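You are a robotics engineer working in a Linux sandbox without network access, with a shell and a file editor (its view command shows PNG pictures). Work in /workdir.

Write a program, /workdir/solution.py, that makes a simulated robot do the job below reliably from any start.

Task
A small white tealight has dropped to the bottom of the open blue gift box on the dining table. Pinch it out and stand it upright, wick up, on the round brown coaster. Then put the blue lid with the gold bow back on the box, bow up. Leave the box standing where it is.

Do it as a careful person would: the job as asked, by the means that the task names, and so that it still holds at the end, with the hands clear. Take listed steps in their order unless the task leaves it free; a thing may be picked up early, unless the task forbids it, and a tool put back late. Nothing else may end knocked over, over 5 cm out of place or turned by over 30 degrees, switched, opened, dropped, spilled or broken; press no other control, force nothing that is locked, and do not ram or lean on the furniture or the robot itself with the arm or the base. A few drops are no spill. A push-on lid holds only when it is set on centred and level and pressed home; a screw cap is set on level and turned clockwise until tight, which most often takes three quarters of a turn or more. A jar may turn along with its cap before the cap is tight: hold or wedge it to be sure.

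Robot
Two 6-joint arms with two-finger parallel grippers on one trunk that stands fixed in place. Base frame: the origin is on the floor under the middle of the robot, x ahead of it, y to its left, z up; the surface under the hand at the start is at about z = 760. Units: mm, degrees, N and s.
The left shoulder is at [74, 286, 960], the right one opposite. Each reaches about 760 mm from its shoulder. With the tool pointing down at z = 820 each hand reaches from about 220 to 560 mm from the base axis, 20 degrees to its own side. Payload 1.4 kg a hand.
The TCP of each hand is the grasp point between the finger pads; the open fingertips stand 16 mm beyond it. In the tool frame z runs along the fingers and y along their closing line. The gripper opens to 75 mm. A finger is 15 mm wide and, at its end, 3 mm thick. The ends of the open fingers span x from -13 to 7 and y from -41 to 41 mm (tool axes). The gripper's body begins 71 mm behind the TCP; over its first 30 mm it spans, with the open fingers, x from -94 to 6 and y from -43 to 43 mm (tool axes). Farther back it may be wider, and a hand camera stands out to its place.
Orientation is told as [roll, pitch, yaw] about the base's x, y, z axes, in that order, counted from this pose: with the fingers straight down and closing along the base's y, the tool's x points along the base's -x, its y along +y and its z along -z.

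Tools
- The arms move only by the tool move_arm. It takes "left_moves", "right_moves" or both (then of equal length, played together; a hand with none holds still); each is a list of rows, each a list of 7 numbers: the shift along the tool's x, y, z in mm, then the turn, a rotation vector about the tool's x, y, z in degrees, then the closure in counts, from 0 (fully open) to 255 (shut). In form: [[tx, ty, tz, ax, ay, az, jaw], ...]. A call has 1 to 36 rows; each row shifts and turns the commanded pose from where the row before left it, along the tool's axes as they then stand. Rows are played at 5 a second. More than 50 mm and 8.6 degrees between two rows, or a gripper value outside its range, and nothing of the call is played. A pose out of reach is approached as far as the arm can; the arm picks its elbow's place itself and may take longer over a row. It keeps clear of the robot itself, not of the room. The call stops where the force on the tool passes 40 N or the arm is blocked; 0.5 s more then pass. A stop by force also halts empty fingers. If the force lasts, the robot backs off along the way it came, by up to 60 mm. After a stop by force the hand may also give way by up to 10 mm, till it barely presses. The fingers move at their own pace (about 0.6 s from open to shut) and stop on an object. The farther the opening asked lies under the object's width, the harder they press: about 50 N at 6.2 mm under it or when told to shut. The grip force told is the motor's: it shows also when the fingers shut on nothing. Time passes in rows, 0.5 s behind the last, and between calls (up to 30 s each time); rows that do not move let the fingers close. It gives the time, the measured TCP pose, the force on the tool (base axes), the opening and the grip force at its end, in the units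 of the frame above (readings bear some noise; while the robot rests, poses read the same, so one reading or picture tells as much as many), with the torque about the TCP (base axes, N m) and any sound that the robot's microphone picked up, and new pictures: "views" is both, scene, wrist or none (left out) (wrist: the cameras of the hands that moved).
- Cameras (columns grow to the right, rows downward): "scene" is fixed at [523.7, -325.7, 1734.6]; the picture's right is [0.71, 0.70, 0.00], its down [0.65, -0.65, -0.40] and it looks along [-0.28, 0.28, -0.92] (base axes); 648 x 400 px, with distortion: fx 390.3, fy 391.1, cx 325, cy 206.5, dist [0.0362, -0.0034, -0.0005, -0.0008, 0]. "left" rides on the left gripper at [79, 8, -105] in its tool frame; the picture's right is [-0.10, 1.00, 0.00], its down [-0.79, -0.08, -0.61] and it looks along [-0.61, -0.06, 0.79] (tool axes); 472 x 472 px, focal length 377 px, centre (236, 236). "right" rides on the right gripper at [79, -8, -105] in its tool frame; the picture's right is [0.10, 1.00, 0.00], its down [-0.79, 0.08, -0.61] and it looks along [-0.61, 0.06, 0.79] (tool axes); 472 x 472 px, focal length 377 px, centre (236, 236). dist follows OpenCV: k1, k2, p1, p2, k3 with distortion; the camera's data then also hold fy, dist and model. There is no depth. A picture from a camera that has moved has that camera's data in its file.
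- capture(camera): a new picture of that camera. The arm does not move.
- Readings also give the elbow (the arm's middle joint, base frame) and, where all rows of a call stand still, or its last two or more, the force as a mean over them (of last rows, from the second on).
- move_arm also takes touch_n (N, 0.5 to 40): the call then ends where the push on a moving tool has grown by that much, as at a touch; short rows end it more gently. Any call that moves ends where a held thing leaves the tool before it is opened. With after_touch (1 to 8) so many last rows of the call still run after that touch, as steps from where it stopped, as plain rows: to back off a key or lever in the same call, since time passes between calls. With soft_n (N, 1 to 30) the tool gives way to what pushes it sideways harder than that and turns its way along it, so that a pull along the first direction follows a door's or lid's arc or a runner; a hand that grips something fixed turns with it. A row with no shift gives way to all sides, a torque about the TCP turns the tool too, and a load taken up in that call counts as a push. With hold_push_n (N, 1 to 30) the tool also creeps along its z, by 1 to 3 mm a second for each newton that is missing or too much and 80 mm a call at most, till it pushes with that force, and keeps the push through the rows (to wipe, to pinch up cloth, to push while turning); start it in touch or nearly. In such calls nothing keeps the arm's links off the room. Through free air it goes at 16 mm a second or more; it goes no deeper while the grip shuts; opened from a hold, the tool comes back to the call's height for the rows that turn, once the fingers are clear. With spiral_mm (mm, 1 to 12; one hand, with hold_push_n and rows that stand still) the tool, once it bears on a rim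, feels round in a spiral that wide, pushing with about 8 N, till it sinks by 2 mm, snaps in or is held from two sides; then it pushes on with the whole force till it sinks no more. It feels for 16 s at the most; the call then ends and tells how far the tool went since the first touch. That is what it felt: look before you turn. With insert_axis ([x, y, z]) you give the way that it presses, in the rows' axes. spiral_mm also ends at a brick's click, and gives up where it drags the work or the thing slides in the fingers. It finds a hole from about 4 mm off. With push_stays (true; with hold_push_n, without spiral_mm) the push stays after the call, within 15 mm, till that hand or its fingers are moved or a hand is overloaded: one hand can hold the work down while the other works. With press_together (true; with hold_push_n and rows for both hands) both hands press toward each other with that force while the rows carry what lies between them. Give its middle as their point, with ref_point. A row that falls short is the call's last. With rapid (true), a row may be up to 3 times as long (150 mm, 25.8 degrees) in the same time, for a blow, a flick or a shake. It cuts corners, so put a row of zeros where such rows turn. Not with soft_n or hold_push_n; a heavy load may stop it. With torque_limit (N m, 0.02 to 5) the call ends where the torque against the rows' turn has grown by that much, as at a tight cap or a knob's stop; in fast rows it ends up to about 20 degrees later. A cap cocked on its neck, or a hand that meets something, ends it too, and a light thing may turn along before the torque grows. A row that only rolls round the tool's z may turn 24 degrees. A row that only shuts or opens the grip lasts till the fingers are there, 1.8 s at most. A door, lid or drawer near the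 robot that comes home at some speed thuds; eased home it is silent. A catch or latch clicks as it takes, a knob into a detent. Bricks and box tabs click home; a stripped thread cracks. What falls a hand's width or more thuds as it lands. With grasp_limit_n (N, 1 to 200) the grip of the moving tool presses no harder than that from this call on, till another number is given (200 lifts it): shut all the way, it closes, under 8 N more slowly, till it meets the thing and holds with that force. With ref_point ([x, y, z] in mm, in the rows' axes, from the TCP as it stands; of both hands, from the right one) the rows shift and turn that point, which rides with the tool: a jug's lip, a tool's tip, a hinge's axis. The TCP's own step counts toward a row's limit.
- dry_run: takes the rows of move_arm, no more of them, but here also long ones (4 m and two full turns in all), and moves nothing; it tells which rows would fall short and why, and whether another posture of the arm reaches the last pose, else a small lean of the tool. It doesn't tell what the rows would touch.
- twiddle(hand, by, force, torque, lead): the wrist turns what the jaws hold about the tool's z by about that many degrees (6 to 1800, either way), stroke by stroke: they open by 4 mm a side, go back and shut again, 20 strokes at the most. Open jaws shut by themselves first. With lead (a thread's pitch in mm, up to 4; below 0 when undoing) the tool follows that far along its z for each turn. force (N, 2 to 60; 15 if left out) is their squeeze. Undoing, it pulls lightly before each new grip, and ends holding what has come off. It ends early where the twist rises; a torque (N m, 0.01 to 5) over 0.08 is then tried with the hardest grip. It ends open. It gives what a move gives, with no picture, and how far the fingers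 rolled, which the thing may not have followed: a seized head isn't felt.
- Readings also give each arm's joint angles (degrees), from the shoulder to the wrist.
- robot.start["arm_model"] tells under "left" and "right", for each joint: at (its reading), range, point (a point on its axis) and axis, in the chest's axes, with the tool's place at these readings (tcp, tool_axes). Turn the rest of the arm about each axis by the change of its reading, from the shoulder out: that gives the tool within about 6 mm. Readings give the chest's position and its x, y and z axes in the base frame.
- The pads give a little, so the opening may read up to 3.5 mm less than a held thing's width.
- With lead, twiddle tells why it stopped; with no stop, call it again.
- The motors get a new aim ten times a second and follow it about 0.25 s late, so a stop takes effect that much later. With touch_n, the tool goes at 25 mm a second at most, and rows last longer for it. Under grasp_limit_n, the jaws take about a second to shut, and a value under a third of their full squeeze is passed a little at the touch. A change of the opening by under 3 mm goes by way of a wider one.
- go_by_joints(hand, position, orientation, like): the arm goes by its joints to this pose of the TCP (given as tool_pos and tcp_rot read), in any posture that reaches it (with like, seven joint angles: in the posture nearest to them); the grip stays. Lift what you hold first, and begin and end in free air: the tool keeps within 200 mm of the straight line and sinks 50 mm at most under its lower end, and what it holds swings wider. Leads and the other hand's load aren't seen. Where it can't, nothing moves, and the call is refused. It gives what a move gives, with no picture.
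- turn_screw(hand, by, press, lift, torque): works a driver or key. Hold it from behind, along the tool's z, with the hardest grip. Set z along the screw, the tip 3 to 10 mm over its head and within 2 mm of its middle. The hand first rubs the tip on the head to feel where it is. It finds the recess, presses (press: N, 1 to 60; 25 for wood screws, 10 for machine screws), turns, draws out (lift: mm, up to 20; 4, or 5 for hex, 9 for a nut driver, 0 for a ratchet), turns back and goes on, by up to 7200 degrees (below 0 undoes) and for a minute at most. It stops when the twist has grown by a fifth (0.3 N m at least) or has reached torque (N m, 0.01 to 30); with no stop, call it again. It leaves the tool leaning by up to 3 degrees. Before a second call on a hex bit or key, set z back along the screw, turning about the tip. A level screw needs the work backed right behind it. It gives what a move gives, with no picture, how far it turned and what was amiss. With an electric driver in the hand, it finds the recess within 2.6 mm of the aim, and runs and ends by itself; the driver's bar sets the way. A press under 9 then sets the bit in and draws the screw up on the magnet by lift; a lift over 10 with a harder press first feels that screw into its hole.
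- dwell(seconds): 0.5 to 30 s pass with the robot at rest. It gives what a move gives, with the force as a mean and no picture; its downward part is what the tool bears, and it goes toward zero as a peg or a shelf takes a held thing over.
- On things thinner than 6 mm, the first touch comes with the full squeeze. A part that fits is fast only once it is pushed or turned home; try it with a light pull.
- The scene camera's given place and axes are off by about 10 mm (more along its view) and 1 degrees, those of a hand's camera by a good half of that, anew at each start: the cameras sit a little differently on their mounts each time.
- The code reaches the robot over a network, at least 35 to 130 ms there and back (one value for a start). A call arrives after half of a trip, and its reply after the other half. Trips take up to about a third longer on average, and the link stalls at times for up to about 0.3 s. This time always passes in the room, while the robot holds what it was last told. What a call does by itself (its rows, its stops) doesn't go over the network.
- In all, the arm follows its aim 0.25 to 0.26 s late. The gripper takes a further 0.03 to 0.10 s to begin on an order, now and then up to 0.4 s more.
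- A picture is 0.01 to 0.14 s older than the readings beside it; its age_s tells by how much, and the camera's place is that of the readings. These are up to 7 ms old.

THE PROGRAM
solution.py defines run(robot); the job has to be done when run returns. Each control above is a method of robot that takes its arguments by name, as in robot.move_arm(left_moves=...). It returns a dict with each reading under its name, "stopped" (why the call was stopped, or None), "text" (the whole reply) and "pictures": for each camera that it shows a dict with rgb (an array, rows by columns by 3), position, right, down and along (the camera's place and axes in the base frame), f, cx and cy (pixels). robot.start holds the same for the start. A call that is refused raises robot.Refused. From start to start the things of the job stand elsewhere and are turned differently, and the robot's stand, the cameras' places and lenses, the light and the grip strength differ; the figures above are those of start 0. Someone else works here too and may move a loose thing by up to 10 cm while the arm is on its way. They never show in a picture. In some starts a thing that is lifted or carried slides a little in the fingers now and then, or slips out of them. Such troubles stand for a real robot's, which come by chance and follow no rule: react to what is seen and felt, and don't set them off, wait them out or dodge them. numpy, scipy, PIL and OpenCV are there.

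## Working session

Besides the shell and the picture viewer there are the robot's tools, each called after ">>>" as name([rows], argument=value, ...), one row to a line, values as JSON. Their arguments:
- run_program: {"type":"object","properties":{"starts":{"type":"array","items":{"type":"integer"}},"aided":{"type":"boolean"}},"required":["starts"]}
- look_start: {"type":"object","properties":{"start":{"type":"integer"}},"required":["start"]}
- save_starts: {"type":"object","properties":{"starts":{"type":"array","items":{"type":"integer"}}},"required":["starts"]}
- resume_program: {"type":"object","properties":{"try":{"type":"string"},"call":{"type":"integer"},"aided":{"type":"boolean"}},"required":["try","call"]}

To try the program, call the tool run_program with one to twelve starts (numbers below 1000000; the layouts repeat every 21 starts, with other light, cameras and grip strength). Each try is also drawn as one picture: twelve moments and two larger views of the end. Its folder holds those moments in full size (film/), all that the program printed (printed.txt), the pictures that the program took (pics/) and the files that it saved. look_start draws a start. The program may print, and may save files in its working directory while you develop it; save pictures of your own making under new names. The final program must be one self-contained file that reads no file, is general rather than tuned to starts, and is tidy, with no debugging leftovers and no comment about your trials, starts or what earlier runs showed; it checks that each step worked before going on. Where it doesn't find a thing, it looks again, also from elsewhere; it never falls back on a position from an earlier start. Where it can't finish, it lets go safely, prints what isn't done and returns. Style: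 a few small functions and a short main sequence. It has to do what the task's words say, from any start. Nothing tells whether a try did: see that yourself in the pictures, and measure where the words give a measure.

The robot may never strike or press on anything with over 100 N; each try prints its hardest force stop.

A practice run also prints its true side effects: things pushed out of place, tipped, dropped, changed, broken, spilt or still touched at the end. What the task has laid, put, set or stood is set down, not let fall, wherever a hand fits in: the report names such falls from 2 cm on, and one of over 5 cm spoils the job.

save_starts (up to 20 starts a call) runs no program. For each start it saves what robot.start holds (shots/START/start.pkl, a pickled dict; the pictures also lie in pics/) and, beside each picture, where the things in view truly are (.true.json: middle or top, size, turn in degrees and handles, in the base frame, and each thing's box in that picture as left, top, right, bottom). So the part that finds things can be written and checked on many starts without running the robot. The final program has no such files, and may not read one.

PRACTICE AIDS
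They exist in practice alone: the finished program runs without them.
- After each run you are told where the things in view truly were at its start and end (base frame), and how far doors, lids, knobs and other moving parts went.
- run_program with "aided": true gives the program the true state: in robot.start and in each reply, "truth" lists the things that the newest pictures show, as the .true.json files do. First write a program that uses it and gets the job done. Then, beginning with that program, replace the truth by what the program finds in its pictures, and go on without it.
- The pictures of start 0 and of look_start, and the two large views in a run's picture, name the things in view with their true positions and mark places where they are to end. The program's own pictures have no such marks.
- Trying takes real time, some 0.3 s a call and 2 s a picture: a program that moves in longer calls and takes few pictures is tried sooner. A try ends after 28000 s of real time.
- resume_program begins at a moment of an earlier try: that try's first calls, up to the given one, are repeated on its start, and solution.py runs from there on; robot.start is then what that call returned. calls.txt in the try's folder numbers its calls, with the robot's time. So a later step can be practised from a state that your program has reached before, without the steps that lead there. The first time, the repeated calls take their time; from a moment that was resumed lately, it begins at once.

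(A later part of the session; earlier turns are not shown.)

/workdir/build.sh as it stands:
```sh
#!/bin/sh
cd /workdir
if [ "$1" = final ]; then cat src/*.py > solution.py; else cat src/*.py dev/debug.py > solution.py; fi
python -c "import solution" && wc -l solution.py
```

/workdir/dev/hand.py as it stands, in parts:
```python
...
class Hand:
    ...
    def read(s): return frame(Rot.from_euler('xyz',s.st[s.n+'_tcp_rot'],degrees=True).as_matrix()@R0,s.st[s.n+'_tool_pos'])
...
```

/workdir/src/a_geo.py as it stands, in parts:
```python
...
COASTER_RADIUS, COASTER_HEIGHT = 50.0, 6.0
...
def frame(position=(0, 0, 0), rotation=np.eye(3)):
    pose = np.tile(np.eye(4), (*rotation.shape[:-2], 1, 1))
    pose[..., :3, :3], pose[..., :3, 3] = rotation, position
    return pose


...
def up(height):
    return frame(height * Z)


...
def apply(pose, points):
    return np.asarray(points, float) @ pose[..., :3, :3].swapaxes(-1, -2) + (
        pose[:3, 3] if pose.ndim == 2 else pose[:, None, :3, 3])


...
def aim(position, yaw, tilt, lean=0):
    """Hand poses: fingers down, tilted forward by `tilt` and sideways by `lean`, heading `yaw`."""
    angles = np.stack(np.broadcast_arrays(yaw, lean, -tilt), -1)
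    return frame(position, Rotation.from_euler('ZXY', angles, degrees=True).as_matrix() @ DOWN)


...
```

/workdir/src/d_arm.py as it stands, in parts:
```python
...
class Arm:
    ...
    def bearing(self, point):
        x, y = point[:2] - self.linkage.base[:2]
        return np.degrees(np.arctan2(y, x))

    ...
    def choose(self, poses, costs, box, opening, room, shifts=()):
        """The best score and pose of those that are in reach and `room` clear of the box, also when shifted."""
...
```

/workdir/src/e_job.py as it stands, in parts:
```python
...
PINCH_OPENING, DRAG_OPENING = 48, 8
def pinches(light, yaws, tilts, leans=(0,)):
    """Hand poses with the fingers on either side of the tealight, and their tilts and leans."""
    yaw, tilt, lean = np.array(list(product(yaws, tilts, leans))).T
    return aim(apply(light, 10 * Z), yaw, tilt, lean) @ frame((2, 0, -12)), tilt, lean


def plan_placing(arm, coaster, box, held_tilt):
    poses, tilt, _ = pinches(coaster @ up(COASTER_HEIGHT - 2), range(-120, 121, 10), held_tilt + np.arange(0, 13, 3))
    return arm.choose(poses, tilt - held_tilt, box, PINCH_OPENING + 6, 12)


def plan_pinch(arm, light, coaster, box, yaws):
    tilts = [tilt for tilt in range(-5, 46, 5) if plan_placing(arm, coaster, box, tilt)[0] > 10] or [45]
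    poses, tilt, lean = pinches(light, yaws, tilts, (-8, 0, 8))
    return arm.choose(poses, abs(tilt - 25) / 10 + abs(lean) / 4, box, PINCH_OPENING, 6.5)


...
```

>>> run_program(starts=[2,0], aided=true)

```text
start 2: the program ran to its end; ended at 91 s after 79 calls; force stops 0; side effects: none; picture: runs/009_start2/film.png
truly, at the start (base frame, mm): tealight middle [520.0, 162.0, 772.0], turned -90.0 degrees; coaster top [498.0, 6.0, 766.0], turned -14.0 degrees; box lid middle [452.0, 375.0, 786.0], turned -178.0 degrees; gift box middle [520.0, 162.0, 808.0], turned -90.0 degrees; napkin ring middle [370.0, 42.0, 774.0], turned -90.0 degrees; coaster middle [498.0, 6.0, 763.0], turned -14.0 degrees
truly, at the end (base frame, mm): tealight middle [502.0, 1.0, 774.0], turned -41.0 degrees; coaster top [498.0, 6.0, 766.0], turned -14.0 degrees; box lid middle [522.0, 158.0, 857.0], turned 180.0 degrees; gift box middle [522.0, 159.0, 808.0], turned -90.0 degrees; napkin ring middle [370.0, 42.0, 774.0], turned -90.0 degrees; coaster middle [498.0, 6.0, 763.0], turned -14.0 degrees; jar lid middle [692.0, 450.0, 816.0], turned -10.0 degrees
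at_lid<shut_box t=77 [514.8 165.7 910.6] y1 t31 m125 miss [-0.7  0.5 -2. ] w 15.1
  look 18 r lid_on_box<measure<hook_lid mount 0.98 light [502.0, 1.0, 774.0] y-41.0 t0 | x lid [509.0, 171.0, 889.0] y-180.0 t9 | t box [520.0, 162.0, 808.0] y-90.0 t0 | aster [498.0, 6.0, 763.0] y-14.0 t0
    track covered_box_edges 0.93 [533.9 154.1 760. ] y0.8 s0.0
    correct r [ 0.2 -0.1 -0.  -0.  -0.   0. ] => [  9.8 -13.5   1.2] [ 2.6 -0.4 -0.5]
    track lid_edges 0.83 [ -7.9   7.1 102.2] y-0.3 s8.8
    correct l [-0.1  0.4 -1.6  0.   0.1 -0.1] => [ 22.5 -10.5  -7.9] [2.  3.9 0. ]
  move l hook_lid<seat_lid<shut_box t=79 [523.9 156.8 909.6] y1 t31 m124 miss [-1.3  0.3 -0.7] w 15.1
  look 19 r lid_on_box<measure<hook_lid mount 0.98 light [502.0, 1.0, 774.0] y-41.0 t0 | x lid [518.0, 165.0, 887.0] y-179.0 t9 | t box [520.0, 162.0, 808.0] y-90.0 t0 | aster [498.0, 6.0, 763.0] y-14.0 t0
    track covered_box_edges 0.93 [534.  153.8 760. ] y0.8 s0.0
    correct r [ 0.3 -0.4 -0.   0.   0.   0. ] => [  9.3 -13.    1.2] [ 2.6 -0.4 -0.5]
    track lid_edges 0.79 [  1.1   1.2 100.5] y0.1 s8.6
    correct l [-0.6 -3.   0.1 -0.   0.  -0.2] => [23.  -7.8 -8.2] [2.  3.9 0.2]
  move l hook_lid<seat_lid<shut_box t=81 [531.2 149.7 892.3] y1 t25 m91 miss [-2.  1.  0.] w 15.1
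  look 20 r lid_on_box<measure<hook_lid mount 0.98 light [502.0, 1.0, 774.0] y-41.0 t0 | x lid [522.0, 159.0, 870.0] y-180.0 t1 | t box [522.0, 160.0, 808.0] y-90.0 t0 | aster [498.0, 6.0, 763.0] y-14.0 t0
    track covered_box_edges 0.93 [535.3 152.9 760. ] y0.7 s0.1
    correct r [ 1.5 -1.3 -0.   0.  -0.1 -0.1] => [  8.3 -11.8   1.5] [ 2.6 -0.3 -0.5]
    track lid_edges 0.73 [ 1.  -0.3 83.3] y0.3 s0.6
    correct l [ 0.7 -2.7 -0.3 -0.  -0.2 -0.1] => [22.9 -5.3 -7.8] [2.1 4.1 0.3]
    hook_lid True
  move l seat_lid<shut_box<attempt t=83 [527.2 153.6 875.8] y1 t25 m101 miss [ 1.2 -0.6  2.1] w 15.1
  grip l 45 -> 45.1
  look 21 r lid_on_box<seat_lid<shut_box mount 0.98 light [502.0, 1.0, 774.0] y-41.0 t0 | x lid [522.0, 158.0, 857.0] y180.0 t0 | t box [522.0, 159.0, 808.0] y-90.0 t0 | aster [498.0, 6.0, 763.0] y-14.0 t0
    track covered_box_edges 0.93 [534.2 152.8 760. ] y0.7 s0.1
    correct r [ 0.4 -1.3 -0.  -0.1  0.  -0.1] => [  8.1 -11.3   1.1] [ 2.7 -0.3 -0.4]
    track lid_edges 0.66 [ 0.3 -0.3 69.8] y-0.1 s0.2
  move l park<retreat<run t=88 [310.7 330.9 952.8] y0 t11 m60 miss [-0.4 -0.2  0.6] w 75.0
  move r park<retreat<run t=91 [ 309.1 -333.1  961.3] y-0 t15 m61 miss [-0.6 -0.1 -2.2] w 75.0
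real time 171

start 0: the program ran to its end; ended at 120 s after 100 calls; force stops 0; side effects: none; picture: runs/009_start0/film.png
truly, at the start (base frame, mm): tealight middle [470.0, -127.0, 772.0], turned -90.0 degrees; coaster top [329.0, -381.0, 766.0], turned 41.0 degrees; box lid middle [334.0, 157.0, 786.0], turned 117.0 degrees; gift box middle [470.0, -127.0, 808.0], turned -90.0 degrees; napkin ring middle [320.0, -247.0, 774.0], turned -90.0 degrees; coaster middle [329.0, -381.0, 763.0], turned 41.0 degrees
truly, at the end (base frame, mm): tealight middle [328.0, -380.0, 774.0], turned 168.0 degrees; coaster top [329.0, -381.0, 766.0], turned 41.0 degrees; box lid middle [474.0, -124.0, 857.0], turned 0.0 degrees; gift box middle [473.0, -124.0, 808.0], turned -90.0 degrees; napkin ring middle [320.0, -247.0, 774.0], turned -90.0 degrees; coaster middle [329.0, -381.0, 763.0], turned 41.0 degrees; jar lid middle [642.0, 400.0, 816.0], turned -10.0 degrees; small snowy fir tree middle [735.0, 274.0, 950.0], turned -115.0 degrees
5 t62 m75 miss [-1.4 -1.  -3. ] w 16.5
  look 22 l lid_on_box<measure<hook_lid mount 0.98 light [328.0, -380.0, 774.0] y168.0 t0 | x lid [459.0, -138.0, 887.0] y0.0 t8 | t box [470.0, -127.0, 808.0] y-90.0 t0 | aster [329.0, -381.0, 763.0] y41.0 t0
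    track covered_box_edges 0.92 [ 465.8 -136.4  759.9] y-1.9 s0.1
    correct l [-0.   0.  -0.1  0.   0.   0. ] => [ 9.2  0.2 -4.9] [ 0.8  1.6 -1.8]
    track lid_edges 0.82 [-7.8 -9.7 99.8] y0.1 s7.7
    correct r [-1.1  1.1 -0.5  0.2  0.1  0.2] => [-11.7  -4.3   2.3] [-1.  -1.4 -0.6]
  move r hook_lid<seat_lid<shut_box t=109 [ 454.6 -139.8  910.4] y5 t62 m81 miss [-1.7 -0.3 -4.7] w 16.5
  look 23 l lid_on_box<measure<hook_lid mount 0.98 light [328.0, -380.0, 774.0] y168.0 t0 | x lid [467.0, -130.0, 883.0] y1.0 t8 | t box [470.0, -127.0, 808.0] y-90.0 t0 | aster [329.0, -381.0, 763.0] y41.0 t0
    track covered_box_edges 0.92 [ 466.1 -136.1  760. ] y-1.9 s0.1
    correct l [ 0.3  0.3  0.   0.  -0.1  0.1] => [ 9.5  0.3 -5. ] [ 0.7  1.7 -1.9]
    track lid_edges 0.82 [ 0.1  0.3 96.9] y0.7 s8.0
    correct r [-0.4  1.3 -0.3  0.  -0.1 -0.1] => [-11.   -5.8   2.7] [-1.  -1.3 -0.5]
  move r hook_lid<seat_lid<shut_box t=111 [ 462.1 -132.7  893.3] y4 t55 m99 miss [-1.2 -0.9 -3.4] w 16.5
  look 24 l lid_on_box<measure<hook_lid mount 0.98 light [328.0, -380.0, 774.0] y168.0 t0 | x lid [473.0, -124.0, 865.0] y1.0 t1 | t box [472.0, -124.0, 808.0] y-90.0 t0 | aster [329.0, -381.0, 763.0] y41.0 t0
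    track covered_box_edges 0.92 [ 468.  -134.2  760.1] y-1.8 s0.0
    correct l [ 2.1  2.3  0.1 -0.  -0.   0.2] => [ 8.1 -1.6 -4.9] [ 0.8  1.7 -2.1]
    track lid_edges 0.74 [ 0.8  0.6 78.5] y-0.0 s0.9
    correct r [ 1.7  1.9  1.1 -0.5 -0.5  0.1] => [-11.2  -8.9   2.6] [-0.5 -0.8 -0.7]
    hook_lid True
  move r seat_lid<shut_box<attempt t=113 [ 458.  -136.6  876.8] y4 t55 m94 miss [1.3 0.6 3.3] w 16.5
  grip r 45 -> 45.4
  look 25 l lid_on_box<seat_lid<shut_box mount 0.98 light [328.0, -380.0, 774.0] y168.0 t0 | x lid [474.0, -124.0, 857.0] y0.0 t0 | t box [473.0, -124.0, 808.0] y-90.0 t0 | aster [329.0, -381.0, 763.0] y41.0 t0
    track covered_box_edges 0.92 [ 466.6 -135.9  760. ] y-2.0 s0.1
    correct l [ 0.8  0.6  0.  -0.   0.1 -0.1] => [ 6.5 -2.6 -5. ] [ 0.8  1.6 -2. ]
    track lid_edges 0.67 [ 1.3 -0.8 69.8] y-0.2 s0.2
  move l park<retreat<run t=118 [301.6 329.8 955. ] y-2 t13 m60 miss [ 1.6 -1.4 -1.1] w 75.0
  move r park<retreat<run t=120 [ 291.3 -340.5  962.6] y-1 t16 m60 miss [ 0.4  1.2 -0.5] w 75.0
real time 218
```

```bash
cd /workdir; sed 's/ | t box.*//; s/mount//' runs/009_start0/printed.txt | cut -c1-170 | head -150
```

```text
  move l park<retreat<attempt t=2 [300. 330. 960.] y-0 t15 m60 miss [-0.5 -0.4  0.2] w 75.0
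  move r park<retreat<attempt t=4 [ 300. -330.  960.] y-0 t15 m60 miss [-0.2 -1.9  1. ] w 75.0
    track box_edges 0.96 [ 455.8 -141.8  780.4] y0.3 s1.1
  move r watch<survey<attempt t=6 [ 405.6 -161.9  969.4] y22 t12 m44 miss [-3.   2.8  1.1] w 75.0
  look 0 r watch<survey<attempt  1.00 light [470.0, -127.0, 772.0] y-90.0 t0 | x lid [334.0, 157.0, 786.0] y117.0 t0
    track box_edges 0.98 [ 465.8 -137.3  757.6] y-2.1 s2.5
    correct r [ 0.   0.  -2.4 -2.   1.5 -0. ] => [-10.6 -13.   -0.1] [ 1.9 -1.6  0. ]
  move r park<survey<attempt t=8 [ 294.2 -337.2  960. ] y0 t17 m60 miss [ 0.  -0.6  1.5] w 75.0
  move l watch<survey<attempt t=11 [407.2 -74.2 955.5] y-47 t24 m25 miss [0.5 0.2 2.2] w 75.0
  look 1 l watch<survey<attempt  0.98 light [470.0, -127.0, 772.0] y-90.0 t0 | x lid [334.0, 157.0, 786.0] y117.0 t0
    track box_edges 0.89 [ 472.2 -138.1  769.6] y-0.8 s1.7
    correct l [ 6.5 -0.6  9.6 -1.  -1.4  1.3] => [ 4.1 -4.1 -6.2] [ 1.1  1.4 -1.3]
  move l park<survey<attempt t=14 [300.  329.2 953.9] y-1 t14 m60 miss [0.9 0.4 3.3] w 75.0
    find_coaster [ 325.  -391.2  760. ] y-0.0 s0.0
  move r watch<look_into_box<locate_light t=17 [ 447.4 -136.6  919.3] y-2 t10 m37 miss [-1.3  1.3  2.4] w 75.0
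  look 2 r watch<look_into_box<locate_light  1.00 light [470.0, -127.0, 772.0] y-90.0 t0 | x lid [334.0, 157.0, 786.0] y117.0 t0
    track box_edges 0.78 [ 465.4 -135.1  759.7] y-2.0 s0.1
    correct r [ 0.  -0.  -0.3  0.  -0.1 -0. ] => [-10.3 -12.8   0.2] [ 1.9 -1.5  0. ]
    find_light [0.5 0.8 4. ] y-0.0 s0.0
  move r watch<look_into_box<fetch_light t=18 [ 447.  -134.5  919.3] y-2 t10 m37 miss [1.6 0.3 2.8] w 75.0
  look 3 r watch<look_into_box<fetch_light  1.00 light [470.0, -127.0, 772.0] y-90.0 t0 | x lid [334.0, 157.0, 786.0] y117.0 t0
    track box_edges 0.70 [ 465.4 -135.   759.5] y-1.9 s0.2
    correct r [-0.  -0.  -0.5  0.1 -0.1 -0. ] => [ -9.9 -12.    0.7] [ 1.8 -1.5  0. ]
    find_light [0.1 0.3 4. ] y-0.0 s0.0
  move r travel<pinch_light<fetch_light t=19 [ 458.6 -134.5  910. ] y-2 t25 m85 miss [2.5 1.4 0.6] w 48.0
  move r travel<pinch_light<fetch_light t=20 [ 458.6 -134.5  879. ] y-2 t25 m98 miss [-0.2  0.4  3.2] w 48.0
  move r pinch_light<fetch_light<stand_light t=22 [ 458.6 -134.5  806. ] y-2 t25 m126 miss [-0.3  0.4  0.2] w 48.0
  move r pinch_light<fetch_light<stand_light t=23 [ 458.6 -134.5  784. ] y-2 t25 m134 miss [2.6 1.  7.6] w 48.0
  grip r 0 -> 0.0
    pinch_light False
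  move r watch<look_into_box<locate_light t=27 [ 447.  -134.4  919.3] y-2 t10 m38 miss [-1.9 -0.3  0.9] w 75.0
  look 4 r watch<look_into_box<locate_light  1.00 light [497.0, -143.0, 772.0] y-93.0 t0 | x lid [334.0, 157.0, 786.0] y117.0 t0
    track box_edges 0.78 [ 466.2 -136.9  760.3] y-2.3 s0.1
    correct r [ 0.   0.   0.3 -0.1 -0.   0. ] => [ -9.7 -12.7   0.4] [ 1.9 -1.4  0. ]
    find_light [ 27.8 -15.6   4. ] y-0.0 s0.0
  move r watch<look_into_box<fetch_light t=30 [ 460.8 -154.5  919.3] y73 t10 m31 miss [ 0.5 -0.5  0.5] w 75.0
  look 5 r watch<look_into_box<fetch_light  1.00 light [497.0, -143.0, 772.0] y-93.0 t0 | x lid [334.0, 157.0, 786.0] y117.0 t0
    track box_edges 0.76 [ 465.3 -136.9  760.1] y-2.0 s0.2
    correct r [ 0.  -0.   0.1 -0.2  0.1 -0. ] => [-10.1 -13.7   0.2] [ 2.1 -1.5  0. ]
    find_light [ 27.1 -15.7   4. ] y-0.0 s0.0
  move r travel<drag_light<fetch_light t=31 [ 486.3 -153.5  910. ] y73 t20 m61 miss [ 0.6  0.1 -2.6] w 7.8
  move r travel<drag_light<fetch_light t=33 [ 486.3 -153.5  822. ] y73 t20 m96 miss [0.8 0.4 1. ] w 7.8
  move r drag_light<fetch_light<stand_light t=34 [ 486.3 -153.5  801. ] y73 t20 m102 miss [ 1.2 -0.   2.1] w 7.8
    drag_light None
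  move r watch<look_into_box<locate_light t=42 [ 446.9 -136.2  919.3] y-2 t10 m38 miss [-0.4  1.3  1.2] w 74.9
  look 6 r watch<look_into_box<locate_light  1.00 light [489.0, -133.0, 772.0] y-94.0 t0 | x lid [334.0, 157.0, 786.0] y117.0 t0
    track box_edges 0.78 [ 466.6 -137.4  760.1] y-2.3 s0.2
    correct r [ 0.   0.   0.1  0.1 -0.2 -0. ] => [ -9.1 -13.3   0.2] [ 2.  -1.3  0. ]
    find_light [19.2 -5.6  4. ] y-0.0 s0.0
  move r watch<look_into_box<fetch_light t=43 [ 448.2 -136.7  919.3] y-2 t10 m38 miss [-0.1  0.1  0.6] w 74.9
  look 7 r watch<look_into_box<fetch_light  1.00 light [489.0, -133.0, 772.0] y-94.0 t0 | x lid [334.0, 157.0, 786.0] y117.0 t0
    track box_edges 0.76 [ 466.4 -137.3  759.7] y-2.3 s0.1
    correct r [ 0.   0.  -0.3  0.1  0.1  0. ] => [ -9.6 -12.9   0.5] [ 1.9 -1.4  0. ]
    find_light [19.2 -5.6  4. ] y-0.0 s0.0
  move r travel<pinch_light<fetch_light t=45 [ 477.6 -143.4  910. ] y-2 t30 m98 miss [1.7 0.7 0.2] w 47.8
  move r travel<pinch_light<fetch_light t=46 [ 477.6 -143.4  878.4] y-2 t30 m111 miss [0.5 0.9 1.4] w 47.8
  move r pinch_light<fetch_light<stand_light t=48 [ 477.6 -143.4  805.4] y-2 t30 m140 miss [-0.5  0.1 -0.7] w 47.8
  move r pinch_light<fetch_light<stand_light t=49 [ 477.6 -143.4  783.4] y-2 t30 m145 miss [-0.   0.6  1.5] w 47.8
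  grip r 0 -> 36.5
    pinch_light True
  move r watch<place_light<stand_light t=55 [ 340.8 -301.8  901.7] y-100 t26 m15 miss [-1.4 -0.8 -0.9] w 36.5
  look 8 r watch<place_light<stand_light  1.00 light [343.0, -298.0, 887.0] y167.0 t4 | x lid [334.0, 157.0, 786.0] y117.0 t0
    find_coaster [ 321.2 -392.5  760. ] y-0.0 s0.0
  move r travel<place_light<stand_light t=56 [ 322.6 -384.9  910. ] y-100 t30 m46 miss [ 0.4 -1.6  0.1] w 36.5
  move r travel<place_light<stand_light t=58 [ 322.6 -384.9  833.4] y-100 t30 m46 miss [-0.6 -1.9  0.7] w 36.5
  look 9 r place_light<stand_light<attempt  1.00 light [325.0, -384.0, 822.0] y168.0 t1 | x lid [334.0, 157.0, 786.0] y117.0 t0
    find_coaster [ 324.6 -389.2  760. ] y-0.0 s0.0
  move r place_light<stand_light<attempt t=60 [ 325.9 -381.6  798.4] y-100 t30 m44 miss [-0.   0.  -0.4] w 36.5
  move r place_light<stand_light<attempt t=61 [ 325.9 -381.6  783.4] y-100 t30 m44 miss [-0.2  0.6  3.1] w 36.5
  grip r 54 -> 54.6
  move r watch<light_stands<stand_light t=67 [ 303.5 -382.1  900. ] y-19 t12 m83 miss [-0.4 -0.5 -0.1] w 75.0
  look 10 r watch<light_stands<stand_light  1.00 light [328.0, -380.0, 774.0] y168.0 t0 | x lid [334.0, 157.0, 786.0] y117.0 t0
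    find_coaster [ 321.1 -384.8  760. ] y-0.0 s0.0
    find_light [ 321.3 -384.5  766. ] y-0.0 s0.0
    shows_wick True
  move r park<retreat<attempt t=69 [ 294.6 -337.1  960.6] y0 t16 m60 miss [1.9 0.1 2.5] w 75.0
    track box_edges 1.00 [ 465.4 -137.3  781.8] y0.4 s1.5
  move r watch<survey<attempt t=72 [ 415.3 -157.5  969.4] y22 t12 m35 miss [-1.5  2.1 -0.8] w 75.0
  look 11 r watch<survey<attempt  1.00 light [328.0, -380.0, 774.0] y168.0 t0 | x lid [334.0, 157.0, 786.0] y117.0 t0
    track box_edges 0.96 [ 465.8 -136.5  760.2] y-1.9 s0.1
    correct r [ 0.   0.   0.2 -0.1  0.1 -0. ] => [-10.  -13.4   0.2] [ 2.  -1.5  0. ]
  move r park<survey<attempt t=74 [ 294.4 -337.4  960.4] y0 t16 m60 miss [ 1.2 -3.3  1.7] w 75.0
  move l watch<survey<attempt t=77 [407.2 -73.4 955.5] y-47 t24 m29 miss [ 2.9 -1.   2.7] w 75.0
  look 12 l watch<survey<attempt  0.98 light [328.0, -380.0, 774.0] y168.0 t0 | x lid [334.0, 157.0, 786.0] y117.0 t0
    track box_edges 0.93 [ 466.2 -136.6  760.7] y-1.9 s0.0
    correct l [ 0.4 -0.2  0.7  0.  -0.   0. ] => [ 3.9 -3.9 -6.8] [ 1.1  1.4 -1.3]
  move l park<survey<attempt t=80 [299.7 329.3 953.3] y-1 t14 m60 miss [1.4 1.5 1.3] w 75.0
    track lid_edges 1.00 [327.1 146.2 765.4] y117.6 s0.8
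    plan_lid ('right', 45, '[ 465.8 -136.5  830.5] y-1.9 s0.0')
  move r watch<shut_box<attempt t=84 [293.7  90.4 945. ] y59 t16 m28 miss [-0.7  0.8  0.9] w 75.0
  look 13 r watch<shut_box<attempt  1.00 light [328.0, -380.0, 774.0] y168.0 t0 | x lid [334.0, 157.0, 786.0] y117.0 t0
    track lid_edges 1.00 [335.3 145.9 761.6] y115.1 s1.1
    correct r [ 0.   0.   1.6 -1.1  0.2 -0. ] => [ -3.4 -11.8  -0.4] [ 1.7 -0.4  0. ]
    plan_lid ('right', 45, '[ 465.8 -136.5  830.5] y-1.9 s0.0')
  move r watch<take_lid<shut_box t=86 [357.   99.5 900. ] y115 t24 m17 miss [ 1.2 -0.7  1.1] w 75.0
  look 14 r watch<take_lid<shut_box  1.00 light [328.0, -380.0, 774.0] y168.0 t0 | x lid [334.0, 157.0, 786.0] y117.0 t0
    track lid_edges 1.00 [334.  145.4 759.8] y115.1 s0.8
    correct r [-0.   0.  -0.2  0.8  0.2  0. ] => [ -6.9 -14.6  -0.5] [ 2.3 -1.1  0. ]
  move r travel<take_lid<shut_box t=88 [337.6 137.7 910. ] y115 t45 m37 miss [ 0.5  0.1 -4.6] w 75.0
  move r travel<take_lid<shut_box t=89 [337.6 137.7 840.9] y115 t45 m57 miss [ 0.8 -0.7  0.9] w 75.0
  look 15 r take_lid<shut_box<attempt  1.00 light [328.0, -380.0, 774.0] y168.0 t0 | x lid [334.0, 157.0, 786.0] y117.0 t0
    track lid_edges 0.83 [330.9 146.4 759.2] y115.2 s0.8
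    correct r [-0.   0.  -0.8  0.7 -0.4 -0. ] => [-10.2 -14.6   0.9] [ 2.2 -1.9  0. ]
  move r take_lid<shut_box<attempt t=91 [334.5 138.7 805.9] y115 t45 m62 miss [0.7 0.4 0.7] w 45.0
  look 16 r take_lid<shut_box<attempt  1.00 light [328.0, -380.0, 774.0] y168.0 t0 | x lid [334.0, 157.0, 786.0] y117.0 t0
    track lid_edges 0.63 [328.8 146.7 760.2] y115.4 s0.2
  grip r 0 -> 16.3
  look 17 r lid_in_hand<take_lid<shut_box  1.00 light [328.0, -380.0, 774.0] y168.0 t0 | x lid [335.0, 152.0, 918.0] y110.0 t10
    track lid_edges 0.73 [332.1 136.2 894.6] y109.1 s10.3
    lid_in_hand (array([36. , -0.4, 35.6]), array([ 171.6,  -54.2, -169.6]))
  move r seat_lid<shut_box<attempt t=100 [ 457.6 -136.6  940.5] y4 t55 m111 miss [-0.5  0.6 -1.2] w 16.5
  move l watch<seat_lid<shut_box t=103 [351.1  27.4 941.8] y-55 t43 m110 miss [-1.3 -0.2  1.5] w 75.0
  look 18 l watch<seat_lid<shut_box  0.98 light [328.0, -380.0, 774.0] y168.0 t0 | x lid [466.0, -125.0, 914.0] y0.0 t3
  look 19 r lid_in_hand<seat_lid<shut_box  1.00 light [328.0, -380.0, 774.0] y168.0 t0 | x lid [466.0, -125.0, 914.0] y0.0 t3
    track lid_edges 0.75 [ 464.3 -136.2  888.9] y-2.0 s0.8
    lid_in_hand (array([36.5, -0.3, 35.5]), array([ 171.5,  -54.2, -169.4]))
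  look 20 l lid_on_box<measure<hook_lid  0.98 light [328.0, -380.0, 774.0] y168.0 t0 | x lid [466.0, -125.0, 914.0] y0.0 t3
    track covered_box_edges 0.92 [ 463.8 -137.5  757.6] y-1.4 s0.4
    correct l [-2.  -1.1 -2.4  0.3 -0.3  0.5] => [ 9.6  0.3 -5. ] [ 0.8  1.7 -1.8]
    track lid_edges 0.90 [ -4.4   0.3 127.7] y-0.4 s3.4
    correct r [ 2.9 -0.1  1.3  2.7 -0.8  0.4] => [-10.3  -5.2   1.5] [-0.4 -1.  -0.3]
  move r hook_lid<seat_lid<shut_box t=105 [ 445.3 -148.5  932.4] y5 t62 m80 miss [-0.3 -0.2 -2.9] w 16.5
  look 21 l lid_on_box<measure<hook_lid  0.98 light [328.0, -380.0, 774.0] y168.0 t0 | x lid [458.0, -137.0, 908.0] y0.0 t8
    track covered_box_edges 0.92 [ 465.9 -136.6  760. ] y-1.9 s0.1
    correct l [ 0.1 -0.1  0.  -0.1  0.  -0. ] => [ 9.4  0.  -4.7] [ 0.8  1.7 -1.8]
    track lid_edges 0.92 [ -8.4  -8.  121.6] y0.3 s8.3
    correct r [ 0.8  0.4 -1.1  0.3  0.3  0. ] => [-12.3  -4.5   1.8] [-0.7 -1.4 -0.4]
  move r hook_lid<seat_lid<shut_box t=107 [ 445.3 -148.5  911.4] y5 t62 m75 miss [-1.4 -1.  -3. ] w 16.5
  look 22 l lid_on_box<measure<hook_lid  0.98 light [328.0, -380.0, 774.0] y168.0 t0 | x lid [459.0, -138.0, 887.0] y0.0 t8
    track covered_box_edges 0.92 [ 465.8 -136.4  759.9] y-1.9 s0.1
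    correct l [-0.   0.  -0.1  0.   0.   0. ] => [ 9.2  0.2 -4.9] [ 0.8  1.6 -1.8]
    track lid_edges 0.82 [-7.8 -9.7 99.8] y0.1 s7.7
    correct r [-1.1  1.1 -0.5  0.2  0.1  0.2] => [-11.7  -4.3   2.3] [-1.  -1.4 -0.6]
  move r hook_lid<seat_lid<shut_box t=109 [ 454.6 -139.8  910.4] y5 t62 m81 miss [-1.7 -0.3 -4.7] w 16.5
  look 23 l lid_on_box<measure<hook_lid  0.98 light [328.0, -380.0, 774.0] y168.0 t0 | x lid [467.0, -130.0, 883.0] y1.0 t8
    track covered_box_edges 0.92 [ 466.1 -136.1  760. ] y-1.9 s0.1
    correct l [ 0.3  0.3  0.   0.  -0.1  0.1] => [ 9.5  0.3 -5. ] [ 0.7  1.7 -1.9]
    track lid_edges 0.82 [ 0.1  0.3 96.9] y0.7 s8.0
    correct r [-0.4  1.3 -0.3  0.  -0.1 -0.1] => [-11.   -5.8   2.7] [-1.  -1.3 -0.5]
  move r hook_lid<seat_lid<shut_box t=111 [ 462.1 -132.7  893.3] y4 t55 m99 miss [-1.2 -0.9 -3.4] w 16.5
  look 24 l lid_on_box<measure<hook_lid  0.98 light [328.0, -380.0, 774.0] y168.0 t0 | x lid [473.0, -124.0, 865.0] y1.0 t1
    track covered_box_edges 0.92 [ 468.  -134.2  760.1] y-1.8 s0.0
    correct l [ 2.1  2.3  0.1 -0.  -0.   0.2] => [ 8.1 -1.6 -4.9] [ 0.8  1.7 -2.1]
    track lid_edges 0.74 [ 0.8  0.6 78.5] y-0.0 s0.9
    correct r [ 1.7  1.9  1.1 -0.5 -0.5  0.1] => [-11.2  -8.9   2.6] [-0.5 -0.8 -0.7]
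    hook_lid True
  move r seat_lid<shut_box<attempt t=113 [ 458.  -136.6  876.8] y4 t55 m94 miss [1.3 0.6 3.3] w 16.5
  grip r 45 -> 45.4
  look 25 l lid_on_box<seat_lid<shut_box  0.98 light [328.0, -380.0, 774.0] y168.0 t0 | x lid [474.0, -124.0, 857.0] y0.0 t0
    track covered_box_edges 0.92 [ 466.6 -135.9  760. ] y-2.0 s0.1
```

View /workdir/runs/009_start0/film.png

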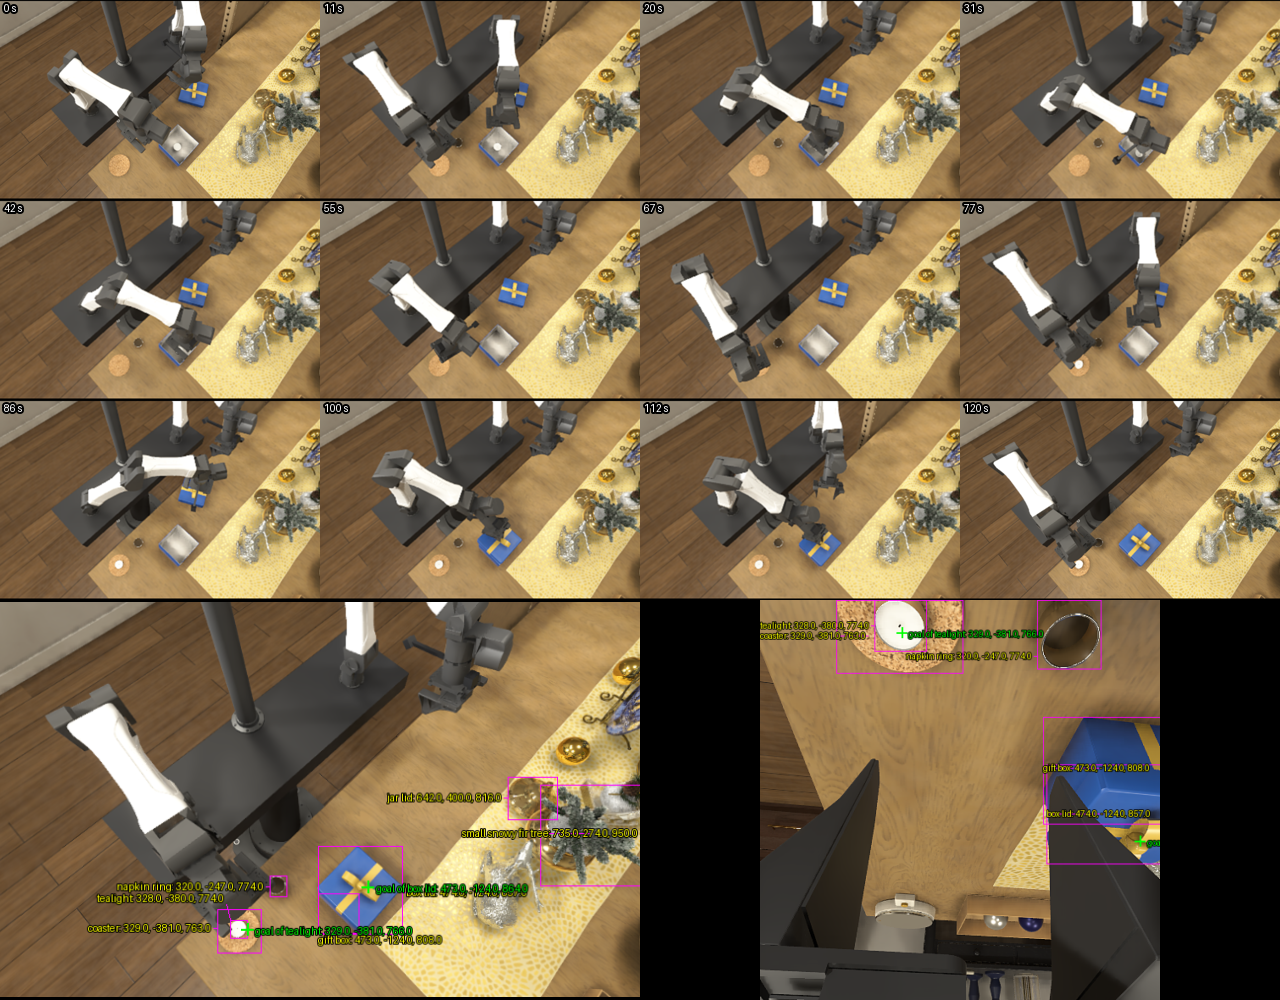

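```bash
cd /workdir; python -c "
import cv2
im=cv2.imread('runs/009_start0/film.png'); print(im.shape)
cv2.imwrite('dev/w.png',cv2.resize(im[860:960,300:640],None,fx=4,fy=4,interpolation=cv2.INTER_CUBIC))"; ls start0 start0/pics; python - <<'EOF'
s=open('/workdir/src/e_job.py').read()
s=s.replace('''    """Hand poses with the fingers on either side of the tealight, and their tilts and leans."""
    yaw, tilt, lean = np.array(list(product(yaws, tilts, leans))).T
    return aim(apply(light, 10 * Z), yaw, tilt, lean) @ frame((2, 0, -12)), tilt, lean
''','''    """Hand poses with the fingers on either side of the tealight, and their yaws, tilts and leans."""
    yaw, tilt, lean = np.array(list(product(yaws, tilts, leans))).T
    return aim(apply(light, 10 * Z), yaw, tilt, lean) @ frame((2, 0, -12)), yaw, tilt, lean
''')
s=s.replace('''    poses, tilt, _ = pinches(coaster @ up(COASTER_HEIGHT - 2), range(-120, 121, 10), held_tilt + np.arange(0, 13, 3))
    return arm.choose(poses, tilt - held_tilt, box, PINCH_OPENING + 6, 12)
''','''    top, tilts = coaster @ up(COASTER_HEIGHT - 2), held_tilt + np.arange(0, 13, 3)
    poses, yaw, tilt, _ = pinches(top, range(-120, 121, 10), tilts)
    return arm.choose(poses, tilt - held_tilt + abs(yaw - arm.bearing(top[:3, 3])) / 100, box, PINCH_OPENING + 6, 12)
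''')
s=s.replace('''    poses, tilt, lean = pinches(light, yaws, tilts, (-8, 0, 8))
    return arm.choose(poses, abs(tilt - 25) / 10 + abs(lean) / 4, box, PINCH_OPENING, 6.5)
''','''    poses, yaw, tilt, lean = pinches(light, yaws, tilts, (-8, 0, 8))
    return arm.choose(poses, abs(tilt - 25) / 10 + abs(lean) / 4 + abs(yaw) / 200, box, PINCH_OPENING, 6.5)
''')
open('/workdir/src/e_job.py','w').write(s)
EOF
./build.sh
```

```text
(1000, 1280, 3)
start0:
pics

start0/pics:
000_left.json
000_left.png
000_right.json
000_right.png
000_scene.json
000_scene.png
967 solution.py
```

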